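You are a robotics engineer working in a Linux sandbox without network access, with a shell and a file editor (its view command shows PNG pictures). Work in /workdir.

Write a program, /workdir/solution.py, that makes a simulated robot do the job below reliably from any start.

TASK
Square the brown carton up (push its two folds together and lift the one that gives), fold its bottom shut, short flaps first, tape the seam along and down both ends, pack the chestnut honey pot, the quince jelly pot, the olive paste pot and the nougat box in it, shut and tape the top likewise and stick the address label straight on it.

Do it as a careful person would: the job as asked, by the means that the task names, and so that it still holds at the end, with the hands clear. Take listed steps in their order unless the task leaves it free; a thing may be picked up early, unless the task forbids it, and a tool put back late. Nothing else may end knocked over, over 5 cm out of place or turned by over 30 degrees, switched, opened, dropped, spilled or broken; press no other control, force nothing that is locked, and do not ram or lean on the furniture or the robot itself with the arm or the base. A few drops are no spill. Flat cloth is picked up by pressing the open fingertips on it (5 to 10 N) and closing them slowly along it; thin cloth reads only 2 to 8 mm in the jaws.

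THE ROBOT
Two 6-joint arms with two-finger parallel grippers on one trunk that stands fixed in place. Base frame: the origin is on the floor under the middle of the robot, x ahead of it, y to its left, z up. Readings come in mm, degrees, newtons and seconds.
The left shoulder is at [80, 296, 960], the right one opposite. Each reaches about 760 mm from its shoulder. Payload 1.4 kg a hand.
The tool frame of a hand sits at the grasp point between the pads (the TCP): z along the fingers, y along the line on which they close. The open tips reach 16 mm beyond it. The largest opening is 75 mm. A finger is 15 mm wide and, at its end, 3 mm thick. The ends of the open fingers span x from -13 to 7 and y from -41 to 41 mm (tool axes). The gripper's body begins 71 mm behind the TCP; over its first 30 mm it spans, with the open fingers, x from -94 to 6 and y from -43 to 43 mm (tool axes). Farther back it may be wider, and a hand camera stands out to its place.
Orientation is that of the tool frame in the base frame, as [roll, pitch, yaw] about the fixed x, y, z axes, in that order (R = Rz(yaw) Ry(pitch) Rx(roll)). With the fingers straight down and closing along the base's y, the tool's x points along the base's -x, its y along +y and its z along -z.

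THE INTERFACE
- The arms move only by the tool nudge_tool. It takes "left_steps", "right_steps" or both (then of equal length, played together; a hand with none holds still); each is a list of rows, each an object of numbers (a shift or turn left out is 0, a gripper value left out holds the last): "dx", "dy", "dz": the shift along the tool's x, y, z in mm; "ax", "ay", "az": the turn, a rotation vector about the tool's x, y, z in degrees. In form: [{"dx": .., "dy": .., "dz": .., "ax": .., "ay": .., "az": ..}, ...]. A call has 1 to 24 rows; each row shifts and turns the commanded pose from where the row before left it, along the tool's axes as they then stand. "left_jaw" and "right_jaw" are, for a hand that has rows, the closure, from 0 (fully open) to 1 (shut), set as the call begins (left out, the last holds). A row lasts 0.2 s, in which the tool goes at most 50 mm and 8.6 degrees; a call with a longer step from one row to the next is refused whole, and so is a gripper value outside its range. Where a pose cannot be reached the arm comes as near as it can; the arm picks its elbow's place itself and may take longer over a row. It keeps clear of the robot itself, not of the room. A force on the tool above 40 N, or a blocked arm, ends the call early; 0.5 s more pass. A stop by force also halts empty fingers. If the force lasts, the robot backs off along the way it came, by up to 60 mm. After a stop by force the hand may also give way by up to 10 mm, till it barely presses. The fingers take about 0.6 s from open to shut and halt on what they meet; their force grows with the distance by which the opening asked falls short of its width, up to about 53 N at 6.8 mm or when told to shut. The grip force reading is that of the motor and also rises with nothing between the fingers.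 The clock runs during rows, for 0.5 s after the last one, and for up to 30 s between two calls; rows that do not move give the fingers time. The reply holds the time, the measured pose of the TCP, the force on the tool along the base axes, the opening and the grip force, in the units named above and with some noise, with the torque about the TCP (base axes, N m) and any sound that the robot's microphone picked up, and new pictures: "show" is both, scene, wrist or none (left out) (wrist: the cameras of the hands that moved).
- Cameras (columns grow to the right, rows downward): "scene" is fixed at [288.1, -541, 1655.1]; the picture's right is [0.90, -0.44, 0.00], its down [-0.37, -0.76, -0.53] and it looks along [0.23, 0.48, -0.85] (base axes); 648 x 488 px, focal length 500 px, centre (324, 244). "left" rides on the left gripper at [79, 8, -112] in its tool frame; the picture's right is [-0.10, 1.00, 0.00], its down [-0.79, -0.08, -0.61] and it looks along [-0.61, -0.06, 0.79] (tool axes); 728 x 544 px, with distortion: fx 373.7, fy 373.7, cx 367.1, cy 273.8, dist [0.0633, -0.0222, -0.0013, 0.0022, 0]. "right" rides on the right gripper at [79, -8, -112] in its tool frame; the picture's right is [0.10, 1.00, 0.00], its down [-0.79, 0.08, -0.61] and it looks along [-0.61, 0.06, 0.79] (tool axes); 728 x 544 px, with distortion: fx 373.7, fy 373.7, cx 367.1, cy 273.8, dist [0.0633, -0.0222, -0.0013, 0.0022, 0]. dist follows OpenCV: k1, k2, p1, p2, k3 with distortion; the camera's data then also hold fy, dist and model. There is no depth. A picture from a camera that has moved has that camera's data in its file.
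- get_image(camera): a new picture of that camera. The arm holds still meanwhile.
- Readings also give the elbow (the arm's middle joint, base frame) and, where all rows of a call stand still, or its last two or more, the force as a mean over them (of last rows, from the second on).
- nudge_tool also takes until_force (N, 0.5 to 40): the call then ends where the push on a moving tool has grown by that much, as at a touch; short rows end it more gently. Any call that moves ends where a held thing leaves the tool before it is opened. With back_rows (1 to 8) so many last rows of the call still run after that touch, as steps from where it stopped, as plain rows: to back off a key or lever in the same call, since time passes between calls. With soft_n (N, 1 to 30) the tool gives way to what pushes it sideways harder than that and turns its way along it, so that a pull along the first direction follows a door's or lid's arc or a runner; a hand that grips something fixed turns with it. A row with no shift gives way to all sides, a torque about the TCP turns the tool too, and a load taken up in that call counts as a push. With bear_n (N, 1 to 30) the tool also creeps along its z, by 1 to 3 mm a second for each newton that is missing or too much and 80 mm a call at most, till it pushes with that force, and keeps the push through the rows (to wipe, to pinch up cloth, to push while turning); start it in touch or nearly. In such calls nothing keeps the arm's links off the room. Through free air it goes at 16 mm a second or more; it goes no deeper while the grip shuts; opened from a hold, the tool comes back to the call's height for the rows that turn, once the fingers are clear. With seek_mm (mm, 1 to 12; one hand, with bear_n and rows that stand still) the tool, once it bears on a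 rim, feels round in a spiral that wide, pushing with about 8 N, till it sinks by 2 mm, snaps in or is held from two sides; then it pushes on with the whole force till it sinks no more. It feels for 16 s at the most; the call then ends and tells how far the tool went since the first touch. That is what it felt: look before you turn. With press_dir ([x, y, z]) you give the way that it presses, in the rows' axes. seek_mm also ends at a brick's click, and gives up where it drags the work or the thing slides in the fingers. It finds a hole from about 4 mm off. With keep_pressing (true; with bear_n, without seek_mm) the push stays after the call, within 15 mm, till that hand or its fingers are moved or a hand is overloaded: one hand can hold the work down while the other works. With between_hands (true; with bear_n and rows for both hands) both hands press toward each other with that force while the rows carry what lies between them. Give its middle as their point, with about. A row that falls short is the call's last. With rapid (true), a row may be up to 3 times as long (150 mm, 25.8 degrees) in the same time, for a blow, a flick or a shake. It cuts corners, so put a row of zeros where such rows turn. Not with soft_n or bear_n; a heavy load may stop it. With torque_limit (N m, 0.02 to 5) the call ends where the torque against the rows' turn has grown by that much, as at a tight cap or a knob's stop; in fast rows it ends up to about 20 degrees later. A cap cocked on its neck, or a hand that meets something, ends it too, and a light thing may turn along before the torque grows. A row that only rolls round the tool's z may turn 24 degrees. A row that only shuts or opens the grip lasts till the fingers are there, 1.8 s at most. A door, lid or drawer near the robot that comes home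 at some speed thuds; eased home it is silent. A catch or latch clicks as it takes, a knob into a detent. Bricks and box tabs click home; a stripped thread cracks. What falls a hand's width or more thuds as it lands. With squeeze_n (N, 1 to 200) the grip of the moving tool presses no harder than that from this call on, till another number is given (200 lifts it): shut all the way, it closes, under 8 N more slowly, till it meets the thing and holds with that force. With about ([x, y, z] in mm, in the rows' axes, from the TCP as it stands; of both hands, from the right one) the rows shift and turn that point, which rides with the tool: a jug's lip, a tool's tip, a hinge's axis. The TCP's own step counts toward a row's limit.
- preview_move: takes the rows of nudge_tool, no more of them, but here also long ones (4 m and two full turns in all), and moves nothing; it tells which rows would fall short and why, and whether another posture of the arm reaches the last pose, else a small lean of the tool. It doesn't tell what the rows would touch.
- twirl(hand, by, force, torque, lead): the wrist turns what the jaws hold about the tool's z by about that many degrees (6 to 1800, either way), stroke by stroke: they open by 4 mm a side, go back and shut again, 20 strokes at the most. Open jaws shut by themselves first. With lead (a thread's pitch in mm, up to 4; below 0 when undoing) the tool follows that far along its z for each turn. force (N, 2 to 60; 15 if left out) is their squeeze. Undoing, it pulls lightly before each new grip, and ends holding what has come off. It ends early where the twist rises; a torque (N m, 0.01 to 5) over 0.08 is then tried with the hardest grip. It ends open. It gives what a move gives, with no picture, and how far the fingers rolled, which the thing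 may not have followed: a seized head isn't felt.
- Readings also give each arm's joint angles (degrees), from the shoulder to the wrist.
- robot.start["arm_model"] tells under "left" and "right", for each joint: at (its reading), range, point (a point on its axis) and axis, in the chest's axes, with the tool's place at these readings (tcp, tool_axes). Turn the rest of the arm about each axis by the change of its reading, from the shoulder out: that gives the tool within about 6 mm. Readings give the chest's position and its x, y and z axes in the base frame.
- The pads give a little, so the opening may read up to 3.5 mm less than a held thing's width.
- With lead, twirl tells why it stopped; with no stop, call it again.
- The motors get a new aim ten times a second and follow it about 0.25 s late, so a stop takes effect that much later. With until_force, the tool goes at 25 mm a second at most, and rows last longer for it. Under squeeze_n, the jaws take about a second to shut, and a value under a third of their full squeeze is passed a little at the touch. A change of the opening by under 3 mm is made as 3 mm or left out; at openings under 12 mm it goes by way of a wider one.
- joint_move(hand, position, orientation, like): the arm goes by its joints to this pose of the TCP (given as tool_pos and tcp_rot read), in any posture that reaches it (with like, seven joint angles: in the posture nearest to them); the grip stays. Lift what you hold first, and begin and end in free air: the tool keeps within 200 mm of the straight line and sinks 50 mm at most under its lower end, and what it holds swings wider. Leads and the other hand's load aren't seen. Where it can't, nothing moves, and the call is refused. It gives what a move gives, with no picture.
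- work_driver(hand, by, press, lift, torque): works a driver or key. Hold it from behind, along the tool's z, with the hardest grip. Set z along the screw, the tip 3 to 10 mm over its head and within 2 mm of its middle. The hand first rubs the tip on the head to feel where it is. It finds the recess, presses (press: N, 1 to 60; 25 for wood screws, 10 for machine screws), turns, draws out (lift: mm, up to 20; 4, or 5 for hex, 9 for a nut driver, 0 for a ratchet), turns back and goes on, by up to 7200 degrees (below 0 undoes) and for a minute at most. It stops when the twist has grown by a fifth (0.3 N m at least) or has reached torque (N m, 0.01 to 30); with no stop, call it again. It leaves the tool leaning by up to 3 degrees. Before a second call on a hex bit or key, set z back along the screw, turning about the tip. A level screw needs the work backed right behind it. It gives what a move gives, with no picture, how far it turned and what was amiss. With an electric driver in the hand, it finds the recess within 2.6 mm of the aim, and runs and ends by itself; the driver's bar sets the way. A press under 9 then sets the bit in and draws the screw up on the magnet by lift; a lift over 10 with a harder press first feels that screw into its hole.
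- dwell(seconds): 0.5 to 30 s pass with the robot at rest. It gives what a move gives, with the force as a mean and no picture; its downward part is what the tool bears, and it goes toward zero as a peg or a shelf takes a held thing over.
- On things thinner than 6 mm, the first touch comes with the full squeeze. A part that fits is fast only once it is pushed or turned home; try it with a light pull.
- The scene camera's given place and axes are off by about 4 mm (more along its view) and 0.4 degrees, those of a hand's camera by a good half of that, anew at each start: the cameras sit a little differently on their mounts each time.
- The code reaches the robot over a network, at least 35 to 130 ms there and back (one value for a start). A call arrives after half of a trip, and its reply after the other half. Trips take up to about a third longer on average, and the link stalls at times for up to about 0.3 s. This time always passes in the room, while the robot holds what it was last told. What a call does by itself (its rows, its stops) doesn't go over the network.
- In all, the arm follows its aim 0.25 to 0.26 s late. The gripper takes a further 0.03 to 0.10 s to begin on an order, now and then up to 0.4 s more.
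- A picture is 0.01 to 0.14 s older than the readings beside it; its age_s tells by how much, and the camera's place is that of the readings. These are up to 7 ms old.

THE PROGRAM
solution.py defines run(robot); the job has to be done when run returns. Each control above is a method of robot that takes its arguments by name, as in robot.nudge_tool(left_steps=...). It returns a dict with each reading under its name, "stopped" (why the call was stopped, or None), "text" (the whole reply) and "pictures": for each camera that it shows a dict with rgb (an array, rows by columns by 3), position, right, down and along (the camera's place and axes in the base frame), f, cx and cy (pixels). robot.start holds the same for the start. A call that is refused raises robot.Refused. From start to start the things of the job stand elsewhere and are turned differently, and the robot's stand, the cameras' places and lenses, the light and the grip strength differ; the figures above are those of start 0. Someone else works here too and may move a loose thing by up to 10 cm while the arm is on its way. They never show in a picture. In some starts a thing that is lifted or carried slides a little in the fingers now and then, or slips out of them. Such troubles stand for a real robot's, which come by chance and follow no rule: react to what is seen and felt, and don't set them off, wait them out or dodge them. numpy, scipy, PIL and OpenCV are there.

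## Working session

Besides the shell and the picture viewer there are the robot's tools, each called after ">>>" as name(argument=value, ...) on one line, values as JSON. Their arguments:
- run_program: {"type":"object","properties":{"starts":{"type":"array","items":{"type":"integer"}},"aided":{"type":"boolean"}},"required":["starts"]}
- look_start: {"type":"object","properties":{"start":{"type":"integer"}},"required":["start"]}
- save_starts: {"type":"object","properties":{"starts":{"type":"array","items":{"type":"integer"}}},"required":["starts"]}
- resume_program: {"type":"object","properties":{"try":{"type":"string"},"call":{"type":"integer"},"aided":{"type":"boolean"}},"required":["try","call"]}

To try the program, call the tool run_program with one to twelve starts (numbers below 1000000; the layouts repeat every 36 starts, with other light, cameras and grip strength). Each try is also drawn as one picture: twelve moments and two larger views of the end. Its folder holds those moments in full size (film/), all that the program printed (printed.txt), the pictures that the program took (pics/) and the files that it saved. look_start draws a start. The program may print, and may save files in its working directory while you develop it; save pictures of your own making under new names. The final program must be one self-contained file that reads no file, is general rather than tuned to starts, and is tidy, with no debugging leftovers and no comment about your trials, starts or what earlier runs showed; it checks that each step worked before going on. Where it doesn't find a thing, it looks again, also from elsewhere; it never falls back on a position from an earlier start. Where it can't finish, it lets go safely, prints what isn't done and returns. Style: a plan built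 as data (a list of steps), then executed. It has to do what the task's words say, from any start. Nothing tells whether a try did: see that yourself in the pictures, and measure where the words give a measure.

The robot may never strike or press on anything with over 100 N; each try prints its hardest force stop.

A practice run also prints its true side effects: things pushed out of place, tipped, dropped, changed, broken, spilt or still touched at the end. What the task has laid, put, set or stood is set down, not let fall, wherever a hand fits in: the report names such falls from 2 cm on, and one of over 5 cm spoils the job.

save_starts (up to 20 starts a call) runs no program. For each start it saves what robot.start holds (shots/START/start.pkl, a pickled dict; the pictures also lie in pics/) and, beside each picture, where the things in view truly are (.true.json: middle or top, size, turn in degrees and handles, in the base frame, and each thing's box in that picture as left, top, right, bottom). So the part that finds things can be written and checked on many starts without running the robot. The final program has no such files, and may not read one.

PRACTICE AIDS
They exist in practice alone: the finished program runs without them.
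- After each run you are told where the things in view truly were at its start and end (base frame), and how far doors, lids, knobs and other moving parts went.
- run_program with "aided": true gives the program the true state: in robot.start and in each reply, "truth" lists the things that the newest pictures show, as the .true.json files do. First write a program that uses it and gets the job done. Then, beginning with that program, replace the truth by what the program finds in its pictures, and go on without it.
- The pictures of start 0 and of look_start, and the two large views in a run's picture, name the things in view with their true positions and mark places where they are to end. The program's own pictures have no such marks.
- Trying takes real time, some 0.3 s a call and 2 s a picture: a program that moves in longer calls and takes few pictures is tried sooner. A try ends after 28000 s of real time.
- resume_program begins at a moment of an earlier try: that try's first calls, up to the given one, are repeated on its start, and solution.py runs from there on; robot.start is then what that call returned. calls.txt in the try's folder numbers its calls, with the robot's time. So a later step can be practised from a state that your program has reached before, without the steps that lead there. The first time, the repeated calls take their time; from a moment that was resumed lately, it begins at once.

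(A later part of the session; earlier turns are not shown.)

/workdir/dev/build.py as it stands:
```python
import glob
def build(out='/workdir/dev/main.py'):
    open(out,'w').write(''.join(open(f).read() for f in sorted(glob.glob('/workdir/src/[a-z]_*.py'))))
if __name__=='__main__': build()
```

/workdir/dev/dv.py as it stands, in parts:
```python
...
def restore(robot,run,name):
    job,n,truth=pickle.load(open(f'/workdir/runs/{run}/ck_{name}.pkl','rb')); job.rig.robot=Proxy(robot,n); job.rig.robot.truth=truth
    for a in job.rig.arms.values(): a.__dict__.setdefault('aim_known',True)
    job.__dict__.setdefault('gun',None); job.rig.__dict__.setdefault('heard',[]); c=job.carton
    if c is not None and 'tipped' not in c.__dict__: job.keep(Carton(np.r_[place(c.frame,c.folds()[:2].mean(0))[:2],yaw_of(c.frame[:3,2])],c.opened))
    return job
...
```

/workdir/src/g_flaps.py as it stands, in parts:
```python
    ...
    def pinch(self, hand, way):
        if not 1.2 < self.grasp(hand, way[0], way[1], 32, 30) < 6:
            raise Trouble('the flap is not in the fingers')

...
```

```bash
cd /workdir; grep -v "^  row [0-9]" runs/103_start169/log.txt | tr -s ' ' | cut -c1-140 | head -28; grep -v "off\|WHY\|gaps" runs/104_start213/log.txt | tr -s ' ' | cut -c1-140 | head -32
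```

```text
>> 21 tape its top 0s
21 tape its top: AttributeError("'Job' object has no attribute 'gun_hold'") @attempt/seal/beside_seam/holding
Traceback (most recent call last):
 File "/workdir/dev/runner.py", line 53, in go
 try: job.attempt(step,*a) if hasattr(job,'attempt') else step(job,*a)
 ~~~~~~~~~~~^^^^^^^^^
 File "/workdir/dev/main.py", line 1414, in attempt
 return step(self, *arguments)
 File "/workdir/dev/main.py", line 2480, in seal
 holding_way, shut = self.beside_seam(end, 10)
 ~~~~~~~~~~~~~~~~^^^^^^^^^
 File "/workdir/dev/main.py", line 2428, in beside_seam
 passing = np.array([*map(self.holding, STROKE['round the edge'][:2] + STROKE['tilt back'][:1] + STROKE['cut'][:1])])
 ^^^^^^^^^^^^^^^^^^^^^^^^^^^^^^^^^^^^^^^^^^^^^^^^^^^^^^^^^^^^^^^^^^^^^^^^^^^^^^^^^^^^^^^^^^^^^^^^
 File "/workdir/dev/main.py", line 2399, in holding
 return gun_at(place(seam, (row[0] + by, 0, row[1])), seam[:3, 0], float(row[2])) @ self.gun_hold
 ^^^^^^^^^^^^^
AttributeError: 'Job' object has no attribute 'gun_hold'. Did you mean: 'gun_home'?
 [fail] #736 C[354,-162,772] y122 t90 lw88 bT52 fT52 lT88 rT88
>> 4 stand it on its head 0s
right [10.2 9.1 32.6] [ 394.1 -118.1 890.7] [ 90.8 19.6 -36.9] [ 44. -37.6 -81.6]
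 grasp [-1.2 -0.8 -1.4 -0. 0.5 -0.3] 0.9
RETRY the flap is not in the fingers
 found (0.98, 0.0) (0.24, 90) (0.24, 90) (0.26, 90) (0.26, 90) (0.98, 0)
 #228 v3 fit [ 491. -162.7 -25.9] o59 B[ 0 -1 -6 2] T[ 0 -2 1 0] q0.98/142
right [10.4 9. 32.1] [ 397.5 -114.3 888.6] [ 91.3 19.2 -36. ] [ 44.2 -38. -81.3]
 grasp [-0.7 -0.3 -0.9 -0.3 0.3 -0.1] 2.9
 found (0.94, 90) (0.95, 90) (0.96, 90)
 #246 v2 fit [ 431.3 -136.2 -141.6] o71 B[ 0 -1 -2 0] T[ 0 -1 0 0] q0.96/135
 [end] #247 bB-2 fB0 lB-1 rB-0 C[498,-90,851] y128 t90 lw71 bT0 rT0
== 4 call 247 t441.7
>> 5 push it on till it stays square 90s
right [14.8 9.2 18.7] [ 450.5 -216.1 959.5] [ 23.5 9.9 -96.7] [ 21.8 13.2 -96.7]
left [16.2 15.1 7.4] [274. -82.4 837.7] [ 55.4 23.9 -79.7] [ 57.4 18.8 -79.7]
 grasp [-0.5 -0.8 -0.5 -0.6 0.2 0.2] 2.7
 [past] #258 bB-1 lB0 rB-0 C[482,-61,853] y96 t91 lw133 bT0 fT1 rT0
 found (0.94, 90) (0.94, 90) (0.93, 90)
 #264 v2 fit [ 426.7 -122.3 -149. ] o90 B[-1 0 -1 -1] T[0 0 0 0] q0.94/100
 [end] #267 bB-1 fB0 lB-0 rB-0 C[502,-79,851] y121 t90 lw90 bT0 lT-1
== 5 call 267 t495.2
>> 6 lean a short bottom flap in 167s
right [14. 9.2 20.4] [343.2 -40.7 959.5] [ 21.1 11. -97.1] [ -5.6 53.8 -84.1]
 grasp [-1.4 -0.2 -0.1 0.1 0.4 -0. ] 2.7
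 bent [ 0.3 -0.3 0.3 -0.3 0.2 -0.1] [ 4.5 -0.1 0.8]
 found (0.96, 90)
 #283 v2 fit [ 422.2 -119.6 -145.7] o89 B[-1 0 -1 30] T[0 0 1 0] q0.96/113
 [end] #284 bB-1 fB0 lB-0 rB28 C[496,-73,851] y124 t90 lw88 bT1 rT0
== 6 call 284 t523.5
```

```bash
cd /workdir; sed -i "s/job.__dict__.setdefault('gun',None);/job.__dict__.setdefault('gun',None); job.__dict__.setdefault('gun_hold',GUN_HOLD);/" dev/dv.py; grep -h "grasp" runs/100_*/log.txt runs/095_*/log.txt | awk '{w=$NF; if(w<10) c[w]++} END{for(k in c) printf "%s:%d ",k,c[k]}'; sed -i 's/if not 1.2 < self.grasp(hand, way\[0\], way\[1\], 32, 30) < 6/if not 1.7 < self.grasp(hand, way[0], way[1], 32, 30) < 6/' src/g_flaps.py; python dev/build.py
```

```text
0.4:2 2.7:29 1.0:1 0.5:1 2.8:18 0.6:1 2.9:58 0.0:3 0.2:1 3.0:18 0.3:2 
```

>>> resume_program(try="100_start169", call=733, aided=true)

```text
start 169: the program ran to its end; ended at 1491 s after 95 calls; force stops 0; side effects: none; picture: runs/105_start169/film.png
truly, at the start (base frame, mm): brown carton middle [359.0, -144.0, 722.0], turned -79.0 degrees; chestnut honey pot middle [252.0, 53.0, 753.0], turned 41.0 degrees; brown carton inside top [315.0, -153.0, 803.0], turned -79.0 degrees; quince jelly pot middle [253.0, 137.0, 753.0], turned 174.0 degrees; olive paste pot middle [404.0, 35.0, 753.0], turned 62.0 degrees; nougat box middle [412.0, 217.0, 755.0], turned -81.0 degrees; address label middle [513.0, 92.0, 795.0], turned -105.0 degrees; brown carton left bottom flap middle [267.0, -132.0, 728.0], turned to 0.0 degrees (shut 90.0, open 0.0); brown carton front bottom flap middle [269.0, -162.0, 722.0], turned to 0.0 degrees (shut 90.0, open 0.0); brown carton left wall middle [353.0, -114.0, 728.0], turned to 2.0 degrees (shut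 90.0, open 0.0); brown carton left top flap middle [438.0, -97.0, 728.0], turned to 0.0 degrees (shut 90.0, open 0.0); brown carton front top flap middle [448.0, -126.0, 722.0], turned to 0.0 degrees (shut 90.0, open 0.0); brown carton back bottom flap middle [301.0, -319.0, 731.0], turned to 0.0 degrees (shut 90.0, open 0.0); brown carton back wall middle [390.0, -301.0, 731.0], turned to 178.0 degrees (shut 90.0, open 0.0); brown carton right bottom flap middle [311.0, -347.0, 725.0], turned to -0.0 degrees (shut 90.0, open 0.0); brown carton right wall middle [396.0, -330.0, 725.0], turned to 2.0 degrees (shut 90.0, open 0.0)
truly, at the end (base frame, mm): brown carton middle [354.0, -163.0, 772.0], turned 122.0 degrees; address label middle [513.0, 92.0, 795.0], turned -105.0 degrees; red tape gun middle [435.0, -465.0, 749.0], turned 37.0 degrees; brown carton front top flap middle [389.0, -141.0, 823.0], turned to 90.2 degrees (shut 90.0, open 0.0); brown carton left top flap middle [460.0, -179.0, 819.0], turned to 89.9 degrees (shut 90.0, open 0.0); brown carton left wall middle [482.0, -212.0, 772.0], turned to 88.5 degrees (shut 90.0, open 0.0); brown carton back top flap middle [457.0, -94.0, 823.0], turned to 90.2 degrees (shut 90.0, open 0.0); brown carton front bottom flap middle [389.0, -141.0, 722.0], turned to 90.0 degrees (shut 90.0, open 0.0); brown carton right top flap middle [386.0, -57.0, 819.0], turned to 89.9 degrees (shut 90.0, open 0.0)
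truly, parts that move: brown carton left bottom flap turns from 90 (shut) to 0 (open) degrees: 0 at the start, 0 to 0 on the way, 0 at the end; brown carton front bottom flap turns from 90 (shut) to 0 (open) degrees: 0 at the start, 0 to 90 on the way, 90 at the end; brown carton left wall turns from 90 (shut) to 0 (open) degrees: 2 at the start, 2 to 88.5 on the way, 88.5 at the end; brown carton left top flap turns from 90 (shut) to 0 (open) degrees: 0 at the start, 0 to 90 on the way, 89.9 at the end; brown carton front top flap turns from 90 (shut) to 0 (open) degrees: 0 at the start, 0 to 90.3 on the way, 90.2 at the end; brown carton back bottom flap turns from 90 (shut) to 0 (open) degrees: 0 at the start, 0 to 0 on the way, 0 at the end; brown carton back wall turns from 90 (shut) to 0 (open) degrees: 178 at the start, 91.5 to 178 on the way, 91.5 at the end; brown carton right bottom flap turns from 90 (shut) to 0 (open) degrees: -0 at the start, -0 to 89.7 on the way, 89.7 at the end
('100_start169', 20, 22) 1315.9 1316.3
done 314s cpu3
```

```bash
cd /workdir; grep -v "^  row [0-9]" runs/105_start169/log.txt | tr -s ' ' | cut -c1-140 | head -28
```

```text
>> 21 tape its top 0s
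 grasp [-0.9 -1.3 -0.5 -0.5 0.2 -0.2] 21.8
 in hand [-1. -1.4 1.3 0. 0. -0. ] 0.6
left [59.6 24.6 0. ] [369.6 -42. 881.9] [ 31.4 -47.9 -81.9] [ 31.4 -47.9 -81.9]
 in hand [-0.8 -0.1 2.2 0. 1.2 -0.3] 0.79
 row -55 -40 -20 | -57 -4 -39 | F -1 1 -2 | L 5 1 15 | 0
 row -32 -42 -46 | -42 -5 -48 | F 4 3 -2 | L 5 0 17 | 0
 row -26 -44 -46 | -27 -1 -47 | F -6 -2 -8 | L 5 0 15 | 0
 feel [ 5.5 10.3 10.8 10.9 11.2 11.3] -6.00351714056929
 row -20 -44 -46 | -7 1 -43 | F -1 1 -3 | L 5 0 17 | 1
 row -20 -33 -46 | -7 2 -35 | F -6 -2 -8 | L 4 0 16 | 2
 row -20 -21 -46 | -7 2 -22 | F -6 -1 -8 | L 4 0 16 | 2
 row -20 -9 -46 | -7 1 -10 | F -6 0 -8 | L 5 0 17 | 3
 row -20 -4 -44 | -9 0 -2 | F -7 -3 -5 | L 3 1 16 | 3
 row -22 14 -35 | -6 2 17 | F -2 -1 -6 | L 4 1 16 | 3
 row -10 16 -24 | 11 5 18 | F -4 -2 -3 | L 5 2 15 | 3
 feel [2.2 2.1 2.5] -6.246995402897155
 #804 heard: snap
rips 18 0 1
 found (0.93, -90)
 #821 v2 fit [ 421.8 -120.6 -147.9] o88 B[90 90 90 90] T[90 90 90 90] q0.93/83
tape seen left 0.92
tape seen right 0.92
 [end] #828 C[354,-163,772] y122 t90 lw88 !red tape gun[435,-465,749] y37 t0 bT90 fT90 lT90 rT90
== 21 call 828 t1490.9
```

```bash
cd /workdir; wc -l src/*.py; ls dev; grep -n "def gun_in_hand" -A42 src/i_tape.py | head -120
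```

```text
   319 src/a_geom.py
   232 src/b_vision.py
   425 src/c_rig.py
   209 src/d_carton.py
   161 src/d_things.py
   288 src/e_job.py
   258 src/f_square.py
   272 src/g_flaps.py
   131 src/h_goods.py
   217 src/i_tape.py
    79 src/j_label.py
    38 src/k_run.py
  2629 total
__pycache__
auto.sh
build.py
cal.pkl
cal1.py
cal2.py
cal3.py
cal4.py
cal5.py
cal6.py
cam.py
crop.py
dry.py
dv.py
ed.py
fit.py
hand.py
issues.sh
k1.py
kin.py
layouts.py
lg.sh
lib.py
m1.py
m2.py
m3.py
main.py
mon.sh
mont.py
montage.py
postures.npy
probe_guard.py
runner.py
sim.py
src_ctx10
src_ctx11
src_ctx12
src_ctx13
src_ctx14
src_ctx15
src_ctx16
src_ctx8
src_ctx9
strokes.py
stub.sh
t1.py
t10.py
t11.py
t12.py
t13.py
t14.py
t15.py
t16.py
t17.py
t18.py
t19.py
t2.py
t20.py
t21.py
t22.py
t23.py
t24.py
t25.py
t26.py
t27.py
t3.py
t4.py
t5.py
t6.py
t7.py
t8.py
t9.py
worlds.pkl
worlds.py
x1.py
41:    def gun_in_hand(self, guess, spread):
42-        """The gun's frame in the axes of the hand that holds it, as its camera shows it."""
43-        view, tool = self.rig.picture(RIGHT), self.rig[RIGHT].tool
44-        fit = Fit(lambda off: gun_shape(tool @ pose(off[:3], turn(off[3:])) @ guess, handle=False), np.zeros(6), spread,
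45-                  [view], 48, sway=lambda *_: view.frame)
46-        print('   in hand', fit.values, round(fit.quality, 2))
47-        return pose(fit.values[:3], turn(fit.values[3:])) @ guess if fit.quality > 0.4 else guess
48-
49-    def take_gun(self):
50-        """Takes the gun with the hand's camera toward the roller; turns it first if the wrist can't get round.
51-
52-        Tells how it lay in the hand before it was lifted.
53-        """
54-        rig = self.rig
55-        for _ in range(3):
56-            self.find_gun()
57-            self.gun_home = self.gun if self.gun_home is None else self.gun_home
58-            if rig[RIGHT].reach(self.gun @ GUN_HOLD)[1] > 8:
59-                break
60-            moves, far = table_moves(place(self.gun, (-215, 32, 0)), 120, 30, range(0, 91, 5))
61-            goals = moves @ self.gun
62-            outlines = GUN_OUTLINE @ np.swapaxes(goals[:, :3, :3], 1, 2) + goals[:, None, :3, 3]
63-            gap = np.min([apart(outlines, corners) for corners in self.screens('gun')], 0)
64-            cost = (0.3 * far + 10 * np.maximum(16 - rig[RIGHT].reach(goals @ GUN_HOLD)[1], 0) + np.maximum(70 - gap, 0)
65-                    + np.maximum(self.front + 10 - outlines[..., 0].min(1), 0))
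66-            print('turn', change_between(self.gun @ GUN_MIDDLE, goals[cost.argmin()] @ GUN_MIDDLE), gap[cost.argmin()].round())
67-            self.turn_gun(goals[cost.argmin()])
68-        if not 17 < self.grasp(RIGHT, self.gun @ GUN_HOLD @ pose(-50 * Z), self.gun @ GUN_HOLD, 55, 200) < 26:
69-            raise Trouble('the gun\'s handle is not in the fingers')
70-        rig[RIGHT].carry('gun', gun_balls(GUN_IN_HAND))
71-        as_taken = self.gun_in_hand(GUN_IN_HAND, (3, 3, 3, .3, .3, .3))
72-        rig.shift(RIGHT, 60 * Z, step=10)
73-        return as_taken
74-
75-    def set_gun(self, as_taken):
76-        """Takes the gun to where the stroke begins, and sees how far it has sagged in the fingers."""
77-        self.gun_hold = GUN_HOLD
78-        self.rig.travel(RIGHT, self.holding(STROKE['to the end'][0]), step=25, twist=6)
79-        sagged = self.gun_in_hand(as_taken, (1.5, .3, 1.5, .5, 8, .5)) @ inverse(as_taken)
80-        if norm(turn_of(sagged[:3, :3])) > 14:
81-            raise Trouble('the gun has slid in the fingers')
82-        self.gun_hold = GUN_HOLD @ inverse(sagged)
83-        self.rig.guide(RIGHT, inverse(self.gun_hold)[:3, 3])
```

```bash
cd /workdir; cp -r src dev/src_ctx17; cat src/i_tape.py; cat dev/build.py dev/stub.sh dev/auto.sh dev/runner.py
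```

```text
    # ---- the tape

    def find_gun(self):
        rig, views = self.rig, [self.rig.picture('scene')]
        for y in (-520, -400, -640, -250):
            gun = spot_gun(views) if self.gun is None else self.gun
            target = vec(450, y, TABLE) if gun is None else place(gun, (-140, 45, 0))
            views += filter(None, [rig.look(RIGHT, target, vec(0.3, (y + 520) / 400, -1), 330)])
            self.gun = spot_gun(views)
            if self.gun is not None and len(views) > 1:
                rig.things['gun'], self.views = gun_boxes(self.gun), views
                return
        raise Trouble('the tape gun is not to be seen')

    def turn_gun(self, goal):
        """Takes the gun by its handle and slides it over the table till it lies at the goal."""
        rig, random, count = self.rig, self.rig.random, 2000
        lean, along = random.uniform(-35, 35, count), random.uniform(-270, -195, count)
        grips = gun_grasp(lean, random.choice([0, 180], count), along)
        ways = np.array([self.gun, self.gun, *between(self.gun, goal, 30, 12), goal]) @ grips[:, None]
        ways[:, [0, -1]] = ways[:, [0, -1]] @ pose(-55 * Z)
        way = ways[rig.choose(RIGHT, ways, 0.5 * np.abs(lean) + 0.3 * np.abs(along + 215), ['gun'], 55, [])]
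        if not 17 < self.grasp(RIGHT, way[0], way[1], 55, 30) < 26:
            raise Trouble('the gun\'s handle is not in the fingers')
        rig.move({RIGHT: way[2:-1]}, twist=4)
        rig.settle({RIGHT: way[-2]})
        self.gun, rig.things['gun'] = goal, gun_boxes(goal)
        self.let_go(RIGHT, 55)

    def return_gun(self):
        """Lays the gun as it lay before it was used."""
        for _ in range(3):
            self.find_gun()
            off = change_between(self.gun @ GUN_MIDDLE, self.gun_home @ GUN_MIDDLE)
            if norm(off[:3]) < 20 and norm(off[3:]) < 10:
                return
            self.turn_gun(self.gun_home)
        raise Trouble('the gun is not back in its place')

    def gun_in_hand(self, guess, spread):
        """The gun's frame in the axes of the hand that holds it, as its camera shows it."""
        view, tool = self.rig.picture(RIGHT), self.rig[RIGHT].tool
        fit = Fit(lambda off: gun_shape(tool @ pose(off[:3], turn(off[3:])) @ guess, handle=False), np.zeros(6), spread,
                  [view], 48, sway=lambda *_: view.frame)
        print('   in hand', fit.values, round(fit.quality, 2))
        return pose(fit.values[:3], turn(fit.values[3:])) @ guess if fit.quality > 0.4 else guess

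    def take_gun(self):
        """Takes the gun with the hand's camera toward the roller; turns it first if the wrist can't get round.

        Tells how it lay in the hand before it was lifted.
        """
        rig = self.rig
        for _ in range(3):
            self.find_gun()
            self.gun_home = self.gun if self.gun_home is None else self.gun_home
            if rig[RIGHT].reach(self.gun @ GUN_HOLD)[1] > 8:
                break
            moves, far = table_moves(place(self.gun, (-215, 32, 0)), 120, 30, range(0, 91, 5))
            goals = moves @ self.gun
            outlines = GUN_OUTLINE @ np.swapaxes(goals[:, :3, :3], 1, 2) + goals[:, None, :3, 3]
            gap = np.min([apart(outlines, corners) for corners in self.screens('gun')], 0)
            cost = (0.3 * far + 10 * np.maximum(16 - rig[RIGHT].reach(goals @ GUN_HOLD)[1], 0) + np.maximum(70 - gap, 0)
                    + np.maximum(self.front + 10 - outlines[..., 0].min(1), 0))
            print('turn', change_between(self.gun @ GUN_MIDDLE, goals[cost.argmin()] @ GUN_MIDDLE), gap[cost.argmin()].round())
            self.turn_gun(goals[cost.argmin()])
        if not 17 < self.grasp(RIGHT, self.gun @ GUN_HOLD @ pose(-50 * Z), self.gun @ GUN_HOLD, 55, 200) < 26:
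            raise Trouble('the gun\'s handle is not in the fingers')
        rig[RIGHT].carry('gun', gun_balls(GUN_IN_HAND))
        as_taken = self.gun_in_hand(GUN_IN_HAND, (3, 3, 3, .3, .3, .3))
        rig.shift(RIGHT, 60 * Z, step=10)
        return as_taken

    def set_gun(self, as_taken):
        """Takes the gun to where the stroke begins, and sees how far it has sagged in the fingers."""
        self.gun_hold = GUN_HOLD
        self.rig.travel(RIGHT, self.holding(STROKE['to the end'][0]), step=25, twist=6)
        sagged = self.gun_in_hand(as_taken, (1.5, .3, 1.5, .5, 8, .5)) @ inverse(as_taken)
        if norm(turn_of(sagged[:3, :3])) > 14:
            raise Trouble('the gun has slid in the fingers')
        self.gun_hold = GUN_HOLD @ inverse(sagged)
        self.rig.guide(RIGHT, inverse(self.gun_hold)[:3, 3])

    def hold_shut(self, shut):
        """The left hand's open fingers press both long flaps down, near the seam's left end."""
        rig, seam, count = self.rig, seam_of(shut), 600
        slant, flip = rig.random.uniform(10, 55, (count, 1, 1)), rig.random.choice([-1, 1], (count, 1, 1))
        rotation = axes(-Z * cos(slant) - seam[:3, 0] * sin(slant), y=seam[:3, 1] * flip)
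        ways = touching(place(seam, [(199, 0, height) for height in (85, 40, 0)]), Z, rotation)
        way = self.pick(LEFT, [self.carton, shut, shut], (ways, np.abs(slant.ravel() - 35)), 60)
        rig.travel(LEFT, way[0], jaws={LEFT: 75}, margin=15)
        rig.guide(LEFT, TIP)
        rig.glide({LEFT: way[0]})
        rig.glide({LEFT: way[1]}, step=7)
        rig.glide({LEFT: way[2]}, {LEFT: -6 * Z}, jaws={LEFT: 44}, squeeze_n=30)
        if rig[LEFT].force[2] < 20:
            rig.glide({LEFT: way[2]}, {LEFT: -9 * Z})
        self.keep(shut)

    def holding(self, row, by=0.0):
        """The right hand's frame for a row of the stroke, shifted along the seam."""
        seam = seam_of(self.carton)
        return gun_at(place(seam, (row[0] + by, 0, row[1])), seam[:3, 0], float(row[2])) @ self.gun_hold

    def roll(self, rows, by=0.0):
        along = seam_of(self.carton)[:3, 0]
        for row in rows:
            missed = self.rig.glide({RIGHT: self.holding(row, by)}, {RIGHT: row[3] * along - row[4] * Z})[RIGHT]
            HOOK(self, row, missed)
            if abs(missed[:3] @ along) > 28:
                raise Trouble('the gun is held up')

    def roll_till(self, sound, rows, by, times):
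        """Goes through rows till a sound has been heard more than so many times. Tells the last row."""
        for row in rows:
            self.roll([row], by)
            if self.rig.heard.count(sound) > times:
                break
        return row

    def roll_up_to_wall(self, rows):
        """Goes through rows and on till the roller bears on the end wall. Tells how far along the seam it went on."""
        self.roll(rows[:-1])
        return rows[-1][3] * self.rig.feel(RIGHT, self.holding(rows[-1]), rows[-1][3] * seam_of(self.carton)[:3, 0])

    def beside_seam(self, end, need):
        """How the left fingertips come to hold the carton down where the gun can pass them; and the shut carton."""
        rig, count, shut = self.rig, 5000, self.carton.folded(end, dict.fromkeys(range(4), 90))
        rotation, lean = self.leaning(count, 0.6, vec(0.1, -0.4, -1))
        spots = place(seam_of(shut), rig.random.uniform((150, -70, 0), (200, -45, 0), (count, 3)))
        ways = np.stack([touching(spots + height * Z, Z, rotation) for height in (34, 0, 0, 0)], 1)
        passing = np.array([*map(self.holding, STROKE['round the edge'][:2] + STROKE['tilt back'][:1] + STROKE['cut'][:1])])
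        with rig.keeping_free([box for frame in passing for box in gun_boxes(frame @ inverse(self.gun_hold))]):
            return ways[rig.choose(LEFT, ways, 0.2 * lean, ['carton'], 0, shut.boxes(), 25, need,
                                   other=rig.joints(RIGHT, passing))], shut

    def tape(self, holding_way):
        """Rolls the tape up the right end, along the seam and down the left end, and cuts it there.

        Tells whether it has stayed in one piece till then.
        """
        rig = self.rig
        rig.heard.clear()
        wall = self.roll_up_to_wall(STROKE['to the end'])
        self.roll_till('rip', STROKE['make it take'], wall, 0)
        self.roll(STROKE['up'], wall)
        if 'rip' not in rig.heard:
            self.roll([(-70, 14, -30, 0, 0)])
            self.lift_off(LEFT, 85)
            raise Trouble('the tape does not take')
        self.roll(STROKE['onto the top'], wall)
        self.roll(STROKE['along'])
        self.lift_off(LEFT)
        rig.park(LEFT)
        self.roll(STROKE['on'])
        rig.travel(LEFT, holding_way[0], jaws={LEFT: 0}, margin=15)
        self.press(LEFT, holding_way[:2], 12)
        wall = self.roll_up_to_wall(STROKE['round the edge'])
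        self.roll(STROKE['down'], wall)
        torn = rig.heard.count('snap')
        self.roll(STROKE['tilt back'], wall)
        lean = self.roll_till('snap', STROKE['cut'], wall, torn)[2]
        self.roll([(258, -40, lean - 3, 0, 0), (275, -36, 35, 0, 0)], wall)
        self.lift_off(LEFT)
        rig.park(LEFT)
        rig.shift(RIGHT, 90 * Z)
        print('rips', rig.heard.count('rip'), torn, rig.heard.count('snap'))
        return not torn

    def put_gun(self):
        rig, frame = self.rig, self.gun @ GUN_HOLD
        rig.travel(RIGHT, shifted(frame, 50 * Z), step=25, twist=6)
        rig.guide(RIGHT, GUN_IN_HAND[:3, 3])
        for height in (25, 8, -2):
            rig.glide({RIGHT: shifted(frame, height * Z)})
        rig[RIGHT].carry()
        rig.move({RIGHT: frame}, jaws={RIGHT: 55}, hold=3)
        rig.back_off(RIGHT, 70)

    def seal(self, end):
        if end not in self.taped:
            self.bring_to(self.bench)
            try:
                holding_way, shut = self.beside_seam(end, 10)
            except NoRoom:
                self.bring_to(self.bench - (10, 15), 0)
                holding_way, shut = self.beside_seam(end, 2)
            ajar, as_taken = self.carton, self.take_gun()
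            try:
                self.hold_shut(shut)
                self.set_gun(as_taken)
                if self.tape(holding_way):
                    self.taped.add(end)
            finally:
                self.rig.things['carton'] += ajar.boxes() * (end not in self.taped)
            self.put_gun()
            self.find_carton([RIGHT], shear=0.3, flaps=3, others=[ajar] * (end not in self.taped))
        if end not in self.taped or not all(map(self.tape_shows, HANDS)):
            self.taped.discard(end)
            raise Trouble('the tape does not run along the seam and down both ends')

    def tape_shows(self, hand):
        """Whether the tape is seen to run down the end wall on a hand's side."""
        rig, frame = self.rig, seam_of(self.carton)
        if hand == LEFT:
            frame = frame @ pose((LENGTH + 2 * CARD) * X, spin(2, 180))
        leg, moves = [(0, y, z) for z in (-10, -20) for y in (-8, 8)], frame @ pose(np.outer(range(-10, 11, 5), Y))
        for sight in (vec(1, 0, -1), vec(1, .5, -.7), vec(1, -.5, -.7)):
            view = rig.look(hand, frame[:3, 3], frame[:3, :3] @ sight, 260)
            shows = view is not None and match([view], [('tape', leg, 1)], moves).max() > 0.75
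            HOOK(self, 'taped', [view], frame)
            print('tape seen', hand, view and match([view], [('tape', leg, 1)], moves).max().round(2))
            if shows:
                break
        rig.park(hand)
        return shows
import glob
def build(out='/workdir/dev/main.py'):
    open(out,'w').write(''.join(open(f).read() for f in sorted(glob.glob('/workdir/src/[a-z]_*.py'))))
if __name__=='__main__': build()
#!/bin/bash
cat > /workdir/solution.py <<F
import os; os.environ['OPENBLAS_NUM_THREADS']='1'
import sys; sys.path.insert(0,'/workdir/dev')
from runner import *
def run(robot): go(robot$1)
F
#!/bin/bash
cat > /workdir/solution.py <<F
import os; os.environ['OPENBLAS_NUM_THREADS']='1'
import sys; sys.path.insert(0,'/workdir/dev')
from runner import *
def run(robot): auto(robot,$1)
F
from dv import *
import contextlib
def brief(job,tag,cams=('scene',)):
    rb=job.rig.robot; T={} if cams else dict(rb.fresh)
    for c in cams: job.rig.picture(c); T.update(rb.fresh)
    o=f'   [{tag}] #{rb.n}'
    for n,t in sorted(T.items(),key=lambda k:(k[0].split()[-2:],k[0])):
        c=[int(v) for v in t.get('centre',[])]
        if n=='brown carton': o+=f" C{c} y{t['yaw']:.0f} t{t['tilt']}"
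        elif 'flap' in n or n.endswith('left wall'): o+=' '+''.join(w[0] for w in n.split()[2:]).replace('bf','B').replace('tf','T')+f"{t['now']:.0f}"
        elif c and 'carton' not in n:
            key=(c,round(t.get('yaw',0)),t.get('tilt',0)); was=SEEN.get(n); SEEN[n]=key
            if was is not None and (norm(np.subtract(c,was[0]))>3 or abs(key[2]-was[2])>3): o+=f" !{n[:12]}{c} y{key[1]} t{key[2]}"
    print(o.replace(', ',','))
SEEN={}; WATCH=[False]
def hook(job,tag,*a):
    if tag=='finger':
        h=a[0]; arm=job.rig[h]; F=flat_pose(*job.carton.spot); print('   ',h[0],'tip',place(inverse(F)@arm.tool,arm.point),'miss',a[1]@F[:3,:3],'F',arm.force@F[:3,:3])
        if WATCH[0] and h==LEFT:
            brief(job,'w',('scene',LEFT,RIGHT)); WATCH[0]+=1
            if WATCH[0]>9: raise SystemError
    elif tag=='taped': pack_views(job,a[0],f'taped_{job.rig.robot.n}.pkl',frame=a[1])
    elif tag=='inhand':
        v=job.rig.picture(RIGHT); job.rig.picture('scene'); pack_views(job,[v],f'inhand_{job.rig.robot.n}.pkl',tool=job.rig[RIGHT].tool,G=job.gun_in_hand); brief(job,tag,())
    elif isinstance(tag,tuple):
        S=seam_of(job.carton); r=job.rig[RIGHT]; l=job.rig[LEFT]; I=lambda v:' '.join(str(int(round(x))) for x in v)
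        print('  row',I(tag[:3]),'|',I(place(inverse(S)@r.tool,r.point)),'| F',I(r.force@S[:3,:3]),'| L',I(l.force@S[:3,:3]),f"| {job.rig.heard.count('rip')}{'s'*job.rig.heard.count('snap')}")
        if WATCH[0] and tag[0]<0:
            job.rig.picture(RIGHT); job.rig.picture('scene')
            if tag[1]>0: raise SystemError
    elif isinstance(tag,int):
        if WATCH[0]: brief(job,f'{tag} '+' '.join(str(o[:3].round()) for o in a[0].values()))
    elif isinstance(tag,str):
        if job.rig.robot.truth: brief(job,tag)
        if tag in('pinned','raised','held'):
            for h in HANDS: rep(job,h,'      ')
_fc=Job.find_carton
def fc(job,*a,**k):
    was,things=job.carton,dict(job.rig.things)
    try: return _fc(job,*a,**k)
    except Trouble: sheet(job,job.views,'lost.png'); raise
    finally: cs(job,f'   #{job.rig.robot.n} v{len(job.views)}'); pack_views(job,job.views,f'fc_{job.rig.robot.n}.pkl',was=was,things=things,a=a,k={x:y for x,y in k.items() if x!='others'},got=job.carton)
Job.find_carton=fc
def go(robot,resume=None,until=None,plan=None):
    main.HOOK=hook; t=time.time(); plan=plan or PLAN; msg='done'
    with open('log.txt','w',buffering=1) as f, contextlib.redirect_stdout(f):
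        if resume: job=restore(robot,resume[0],str(resume[1])); first=resume[1]+1; job.views=[]
        else: job=begin(robot); first=0
        for n,tr in job.rig.robot.truth.items():
            if 'centre' in tr: SEEN[n]=([int(v) for v in tr['centre']],round(tr.get('yaw',0)),tr.get('tilt',0))
        for k,(name,step,*a) in list(enumerate(plan))[first:until]:
            print(f'>> {k} {name} {time.time()-t:.0f}s')
            try: job.attempt(step,*a) if hasattr(job,'attempt') else step(job,*a)
            except Exception as e:
                msg=f'{k} {name}: {e!r} @'+'/'.join(f'{x.name}' for x in traceback.extract_tb(e.__traceback__)[1:]); print(msg)
                if not isinstance(e,Trouble): traceback.print_exc(file=f)
                brief(job,'fail',('scene',LEFT,RIGHT)); break
            if k and job.rig.robot.truth: brief(job,'end')
            save(job,str(k))
    print(msg,f'{time.time()-t:.0f}s cpu{time.process_time():.0f}')
    return job
def auto(robot,*cands):
    import re
    def when(c): return float(re.search(rf'== {c[1]} call \d+ t([\d.]+)',open(f'/workdir/runs/{c[0]}/log.txt').read())[1])
    c=min(cands,key=lambda c:abs(when(c)-robot.start['t'])); print(c,when(c),robot.start['t'])
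    return go(robot,resume=c[:2],until=c[2])
```

```bash
cd /workdir; cat src/e_job.py src/k_run.py
```

```text
# ---------------------------------------------------------------- the job

def HOOK(*a): pass


SEAM = spin(2, 122.0) @ X
FAR = np.cross(SEAM, Z)

# The gun's roller along the seam and above it, the gun's lean, and its push ahead and down in N.
STROKE = {
    'to the end': [(-55, -40, -20, 0, 0), (-32, -42, -46, 0, 0), (-26, -44, -46, 0, 0), (-20, -44, -46, 1, 0)],
    'make it take': [(-20, -44, -46, 5, 0), (-20, -42, -49, 5, 0), (-20, -40, -52, 6, 0), (-20, -37, -55, 8, 0)],
    'up': [*[(-20, up, -46, 5, 0) for up in (-33, -21, -9)], (-20, -4, -44, 1, 0), (-22, 14, -35, 0, 0)],
    'onto the top': [(-10, 16, -24, 0, 0), (0, 15, -12, 0, 0), (6, 12, 0, 0, 2), (11, 12, 0, 0, 6)],
    'along': [(along, 12, 0, 0, 6) for along in (32, 45, 60, 75, 90, 105)],
    'on': [(105 + 2 * lean - lean // 60 * 5, 12, lean, 0, 6) for lean in range(10, 61, 10)],
    'round the edge': [(224, 12, 62, 0, 2), (246, 14, 70, 0, 0), (248, -2, 70, 0, 0), (246, -9, 70, -1, 0)],
    'down': [(246, up, lean, -4, 0) for up, lean in ((-9, 70), (-21, 67), (-33, 63))],
    'tilt back': [(246, -42, 58, -4, 0), (246, -42, 51, -3, 0), (246, -42, 44, -3, 0)],
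    'cut': [(246, -42, lean, -3, 0) for lean in (36, 28, 22)]}

BENCH, PACKING = vec(420, -120), vec(380, -55)
ATTEMPTS = 4
RAISED = -28.0
HOOKING = {LEFT: 30.0, RIGHT: 70.0}
FIXED = ('feeder', 'label', 'leaflet', 'gun')


def squared(carton):
    """How the flat carton will lie once it has been pushed open and has sprung back."""
    return carton.changed(opened=58).folded(BOTTOM, {BACK: RAISED})


def seam_of(carton):
    """The frame at the right end of the seam on top: x along the seam, z up."""
    along = carton.outward(carton.wall_toward(SEAM))
    return pose(carton.frame[:3, 3], axes(Z, along)) @ pose((-LENGTH / 2 - CARD, 0, HINGE[FRONT] + CARD / 2))


def first_possible(action, choices):
    for choice in choices[:-1]:
        try:
            return action(choice)
        except NoRoom:
            pass
    return action(choices[-1])


class Job:
    def __init__(self, robot):
        self.rig = Rig(robot)
        self.carton = self.gun = self.gun_home = self.label = None
        self.gun_hold = GUN_HOLD
        self.loose, self.taped, self.passing, self.troubled = list(GOODS), set(), [], False

    def attempt(self, step, *arguments):
        """Does a step; where it goes wrong, lets go, sees how the carton has been left and begins anew."""
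        self.rig.leeway = 0.0
        for count in range(1, ATTEMPTS + 1):
            self.troubled = count > 1
            try:
                if self.troubled and self.carton and max(state.opened for state in [self.carton, *self.passing]) > FLAT:
                    self.find_carton(HANDS, 4, 8, others=[*map(self.carton.let_go_at, self.passing[::-2])])
                    self.clear_hands()
                self.passing = []
                return step(self, *arguments)
            except (Trouble, self.rig.robot.Refused) as trouble:
                print('RETRY', trouble)
                self.rig.leeway += 3.5 * isinstance(trouble, NoRoom)
                self.stand_back()
                if count == ATTEMPTS:
                    raise Trouble(str(trouble)) from trouble

    def stand_back(self):
        """Sets down what the hands carry, lets go and takes them out of the way."""
        for hand in (RIGHT, LEFT, RIGHT):
            for action in (self.put_back, self.release, self.rig.park):
                with suppress(Trouble, self.rig.robot.Refused):
                    action(hand)

    def put_back(self, hand):
        rig, arm = self.rig, self.rig[hand]
        if arm.carried == 'gun' and arm.width > 1.2:
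            self.put_gun()
        elif arm.carried and arm.width > 1.2:
            rig.travel(hand, shifted(arm.taken_at, 70 * Z), step=25, twist=6)
            rig.move({hand: arm.taken_at}, step=6)
        arm.carry()

    def release(self, hand):
        arm = self.rig[hand]
        if not arm.carried and (arm.taken_at is not None or self.rig.clearance(hand, arm.q) < 5):
            self.let_go(hand, min(arm.width + 12, 75), 45)

    # ---- finding things

    def keep(self, carton):
        self.carton = carton
        self.rig.things['carton'] = carton.boxes()

    def survey(self):
        """Finds the flat carton and, from pictures of it, how far the joints are off their readings."""
        rig = self.rig
        rig.things['unknown'] = [block((170, 1000), (-800, 600), (TABLE, TABLE + 85)),
                                 block((640, 1000), (-600, 200), (TABLE, 1050))]
        views = [rig.picture(hand) for hand in HANDS]
        for hand in HANDS:
            rig.park(hand)
        views.append(rig.picture('scene'))
        spot = spot_flat_carton(views)
        for y in (-150, -350, 50):
            if spot is None:
                views += filter(None, [rig.look(RIGHT if y < 0 else LEFT, vec(430, y, TABLE), X * 0.3 - Z, 420)])
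                spot = spot_flat_carton(views)
        if spot is None:
            raise Trouble('the flat carton is not to be seen')
        middle = Carton(spot).frame[:3, 3]
        for hand in HANDS:
            views += rig.tour(hand, middle, 8)
            rig.park(hand)
        spread = np.r_[ARM_SPREAD, ARM_SPREAD, SCENE_SPREAD]
        for _ in range(2):
            fit = Fit(flat_shape, spot, (30, 30, 6), views, 48, sway=rig.camera_pose, extra_spread=spread)
            for view in views:
                view.frame = rig.camera_pose(view, fit.extra)
            spot = right_way_round(fit.values, views)
            if norm(spot - fit.values) < 1:
                break
        if fit.quality < 0.5:
            raise Trouble('what was taken for the flat carton does not have its shape')
        for hand, errors in zip(HANDS, fit.extra[:-6].reshape(2, -1)):
            rig[hand].calibrate(errors)
        rig.scene_error = fit.extra[-6:]
        self.keep(Carton(spot))
        self.views, self.fit = views[2:], fit

    def search(self, name, spot):
        """Looks over the table from more and more places till spot(views) finds a thing."""
        for x, y in [(x, y) for x in (150, 350) for y in (250, 0, -250, -500)] + [(None, None)]:
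            found = spot(self.views)
            if found is not None:
                return found
            if x is not None:
                self.views += filter(None, [self.rig.look(LEFT if y >= 0 else RIGHT, vec(self.front + x, y, TABLE),
                                                          vec(x / 500, 0, -1), 400)])
        raise Trouble(f'the {name} is not to be seen')

    def find_the_rest(self):
        """Finds the table's edges and what else stands on it."""
        rig, views = self.rig, self.views
        self.front = -table_edge(views, -X, np.arange(-450, -90, 4.0), np.arange(-700, 300, 15.0))
        middle = vec(self.front + 170, self.carton.spot[1] + 290, TABLE + 30)
        looks = {LEFT: [(vec(-30, 40, 0), -Z), (vec(40, -60, 0), vec(1, -.3, -1)), (vec(70, 40, 0), vec(.6, -.6, -1))],
                 RIGHT: [(vec(20, -60, 0), vec(.4, 1, -1)), (vec(280, -390, 50), vec(1, 0, -.6))]}
        self.views = views[:1]
        for hand in HANDS:
            self.views += filter(None, [rig.look(hand, middle + by, sight, 380) for by, sight in looks[hand]])
            if hand == LEFT:
                rig.park(hand)
        self.side = table_edge(views + self.views, Y, np.arange(250, 650, 4.0), self.front + np.arange(20, 600, 15.0))
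        rig.things['leaflet'] = self.search('leaflet', lambda seen: spot_leaflet(seen + views[1::3], self.front))
        self.keep_label(self.search('label', spot_label))
        for name in GOODS:
            rig.things[name] = [self.search(name, lambda seen: self.spot(name, seen, middle, 330))]
        del rig.things['unknown'][1]
        self.find_gun()
        del rig.things['unknown']
        self.bench, self.packing = self.stand_near(BENCH, (570, 440)), self.stand_near(PACKING, (470, 530))
        print('table', self.front, self.side, 'bench', self.bench, self.packing)

    def screens(self, *skip):
        return [box.corners() for name, boxes in self.rig.things.items() if name not in skip for box in boxes]

    def room_around(self, outlines, wanted):
        """A cost for outlines (..., n, 3) that leave less than the wanted room to things that are to stay."""
        return sum(np.maximum(room - apart(outlines, box.corners()), 0)
                   for name, room in zip(FIXED, wanted) for box in self.rig.things[name][:3])

    def stand_near(self, wish, reaches):
        """The nearest place where the carton has room to be worked on."""
        moves, far = table_moves(np.r_[wish, 0], 120, 5)
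        outline = place(pose(np.r_[wish, 0], axes(Z, SEAM)), CORNERS * (LENGTH / 2 + CARD, WIDTH / 2 + CARD, 0))
        outlines = outline + moves[:, None, :3, 3]
        overhang = np.maximum(self.front - 25 - outlines[..., 0].min(1), 0)
        stretch = sum(np.maximum(norm(wish + moves[:, :2, 3] - shoulder_axis(hand)[:2]) - reach, 0)
                      for hand, reach in zip(HANDS, reaches))
        tight = self.room_around(outlines, (25, 25, 80, 25)) + np.maximum(-20 - moves[:, 0, 3], 0)
        return wish + moves[np.argmin(far + stretch + 3 * (tight + overhang)), :2, 3]

    def measure(self, views, guess, shear, flaps):
        """Fits the carton to pictures; shear and flaps tell how far its angles may be off the guess."""
        def carton(values):
            return guess.changed(spot=values[:3], opened=values[3], flaps=values[4:].reshape(2, 4))

        def fitted(start):
            return Fit(lambda values: {'taped card': carton(values).parts()}, np.r_[start.spot, start.opened, start.flaps.ravel()],
                       np.r_[12, 12, 4, shear, spread.ravel()], views, 16, {'taped card': screens})
        spread, screens = np.where(guess.flaps == 90, 0.01, flaps), self.screens('carton', 'leaflet')
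        fit = fitted(guess)
        end = guess.upper_end
        swung = swing_flaps(carton(fit.values), end, np.flatnonzero(spread[end] > 2), fit)
        if np.abs(swung.flaps - carton(fit.values).flaps).max() > 5:
            fit = max(fit, fitted(swung), key=lambda one: one.quality)
        found = carton(fit.values)
        return fit.quality * (fit.matched > 30), found.changed(flaps=np.where(guess.flaps == 90, 90, found.flaps)), fit

    def find_carton(self, hands, shear=1.0, flaps=1.5, reach=110.0, others=()):
        """Looks at the carton, from more places if need be, and keeps it as it is found: as expected, or like others."""
        rig, views, carton, turned = self.rig, [self.rig.picture('scene')], self.carton, 20
        for angle, distance, enough in ((0, 400, 0.82), (45, 440, 0.78), (-45, 480, 0.72), (0, 520, 0.58)):
            for hand in hands:
                sight = unit((carton.frame[:3, 3] - shoulder_axis(hand)) * (1, 1, 0)) @ spin(2, angle)
                views += filter(None, [rig.look(hand, carton.frame[:3, 3], 0.7 * sight - Z, distance, firm=0.5)])
            if angle < 0:
                reach, turned, shear = 170, 70, shear if self.taped else 16
            guesses = [carton.changed(opened=max(carton.opened + k * shear, FLAT)) for k in ((-1, 0, 1) if shear > 4 else (0,))]
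            found = [self.measure(views, likeliest_place(views, guess, reach, range(-turned, turned + 1, 5)), shear, flaps)
                     for guess in (*guesses, *others)]
            if self.taped and any(other.tipped != carton.tipped for other in others):
                uneven = np.array([unevenness(views, state) for _, state, _ in found])
                found = [(quality - 2 * more, state, fit) for (quality, state, fit), more in zip(found, uneven - uneven.min())]
            print('   found', *[(round(float(q), 2), s.tipped) for q, s, _ in found])
            quality, best, self.fit = max(found, key=lambda one: one[0])
            self.views = views
            if quality > enough:
                self.passing = []
                return self.keep(best)
        raise Trouble('the carton is not to be seen as it should be')

    # ---- hands at work

    def pick(self, hand, states, offers, width=0.0, skip=(), other=None):
        """The best of the ways on offer, while the carton goes through its states."""
        work, self.passing = in_turn([state.boxes() for state in states]), states
        self.k = self.rig.choose(hand, *offers, ('carton', *skip), width, work, other=other)
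        way = offers[0][self.k]
        print(hand, self.rig.chosen, way[1, :3, 3], way[1, :3, 2] * 100, way[-1, :3, 2] * 100)
        return way

    def follow(self, ways, widths, outcome, force=5.0):
        """Takes hands to the beginnings of their ways and along them together, pushing ahead with their fingertips."""
        rig = self.rig
        for hand, way in ways.items():
            rig.travel(hand, way[0], jaws={hand: widths[hand]}, margin=15)
            rig.guide(hand, TIP)
        count, ahead = len(way), dict.fromkeys(ways, 0 * Z)
        for k in [0, *range(count), count - 1]:
            steps = {hand: place(way[k], TIP) - place(way[k - 1], TIP) for hand, way in ways.items()}
            ahead |= {hand: unit(step) for hand, step in steps.items() if k > 1 and norm(step) > 1}
            off = rig.glide({hand: way[k] for hand, way in ways.items()}, {hand: force * ahead[hand] for hand in ways}, 7, 4)
            print('   off', k, *[o[:3] for o in off.values()], *[rig[hand].force for hand in ways])
        self.keep(outcome)

    def grasp(self, hand, before, frame, width, squeeze):
        """Takes the open fingers to a frame from one before it, and shuts them."""
        rig = self.rig
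        rig.travel(hand, before, jaws={hand: width}, margin=15)
        rig.guide(hand, 0 * Z)
        for share in (0.15, 0.3, 0.8, 1):
            off = rig.glide({hand: partway(before, frame, share)}, step=10)
        rig.grip(hand, 0, hold=6, squeeze_n=squeeze)
        print('   grasp', off[hand], rig[hand].width)
        rig[hand].taken_at = frame
        return rig[hand].width

    def let_go(self, hand, width=20.0, back=55.0):
        self.rig.grip(hand, width, hold=4)
        self.rig.back_off(hand, back)

    def press(self, hand, frames, force):
        """Leads the fingertips through frames and presses them down at the last."""
        self.rig.guide(hand, TIP)
        for frame in frames:
            self.rig.glide({hand: frame})
        self.rig.glide({hand: frames[-1]}, {hand: -force * Z})

    def lift_off(self, hand, height=45.0):
        rig, frame = self.rig, self.rig[hand].led
        rig.glide({hand: frame})
        rig.glide({hand: shifted(frame, height * Z)}, step=9)

    def leaning(self, count, spread=0.8, about=-Z):
        """Rotations of a hand that points more or less down, and how far each leans."""
        random = self.rig.random
        pointing = unit(random.normal(0, 1, (count, 3)) * (1, 1, 0) * random.uniform(0, spread, (count, 1)) + about)
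        return axes(pointing, random.normal(0, 1, (count, 3))), np.degrees(np.arccos(-pointing[:, 2]))


PLAN = [
    ('find the flat carton', Job.survey),
    ('find the other things', Job.find_the_rest),
    ('lay the carton out', Job.lay_out),
    ('square the carton up', Job.square_up),
    ('stand it on its head', Job.stand_on_head),
    ('push it on till it stays square', Job.set_square),
    ('lean a short bottom flap in', Job.lean_left_flap, BOTTOM),
    ('fold the short bottom flaps down', Job.fold_short_flaps, BOTTOM),
    ('fold the long bottom flaps over them', Job.fold_long_flaps, BOTTOM),
    ('tape its bottom', Job.seal, BOTTOM),
    ('turn it upright', Job.turn_upright),
    ('open its top out', Job.open_out),
    *[(f'pack the {name}', Job.pack, name) for name in GOODS],
    ('see that all goods are in', Job.check_goods),
    ('raise the short top flaps', Job.raise_short_flaps),
    ('lean a short top flap in', Job.lean_left_flap, TOP),
    ('fold the short top flaps down', Job.fold_short_flaps, TOP),
    ('fold the long top flaps over them', Job.fold_long_flaps, TOP),
    ('tape its top', Job.seal, TOP),
    ('stick the label on', Job.stick_label),
    ('see that the label is on', Job.check_label),
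    ('lay the gun back', Job.return_gun),
    ('take the hands clear', Job.clear_hands),
]


def run(robot):
    job = Job(robot)
    for index, (_, step, *arguments) in enumerate(PLAN):
        try:
            job.attempt(step, *arguments)
        except Trouble as trouble:
            print(f'Stopped: {trouble}. Not done:', '; '.join(name for name, *_ in PLAN[index:]))
            return
    print('The carton is packed, taped and labelled.')
```

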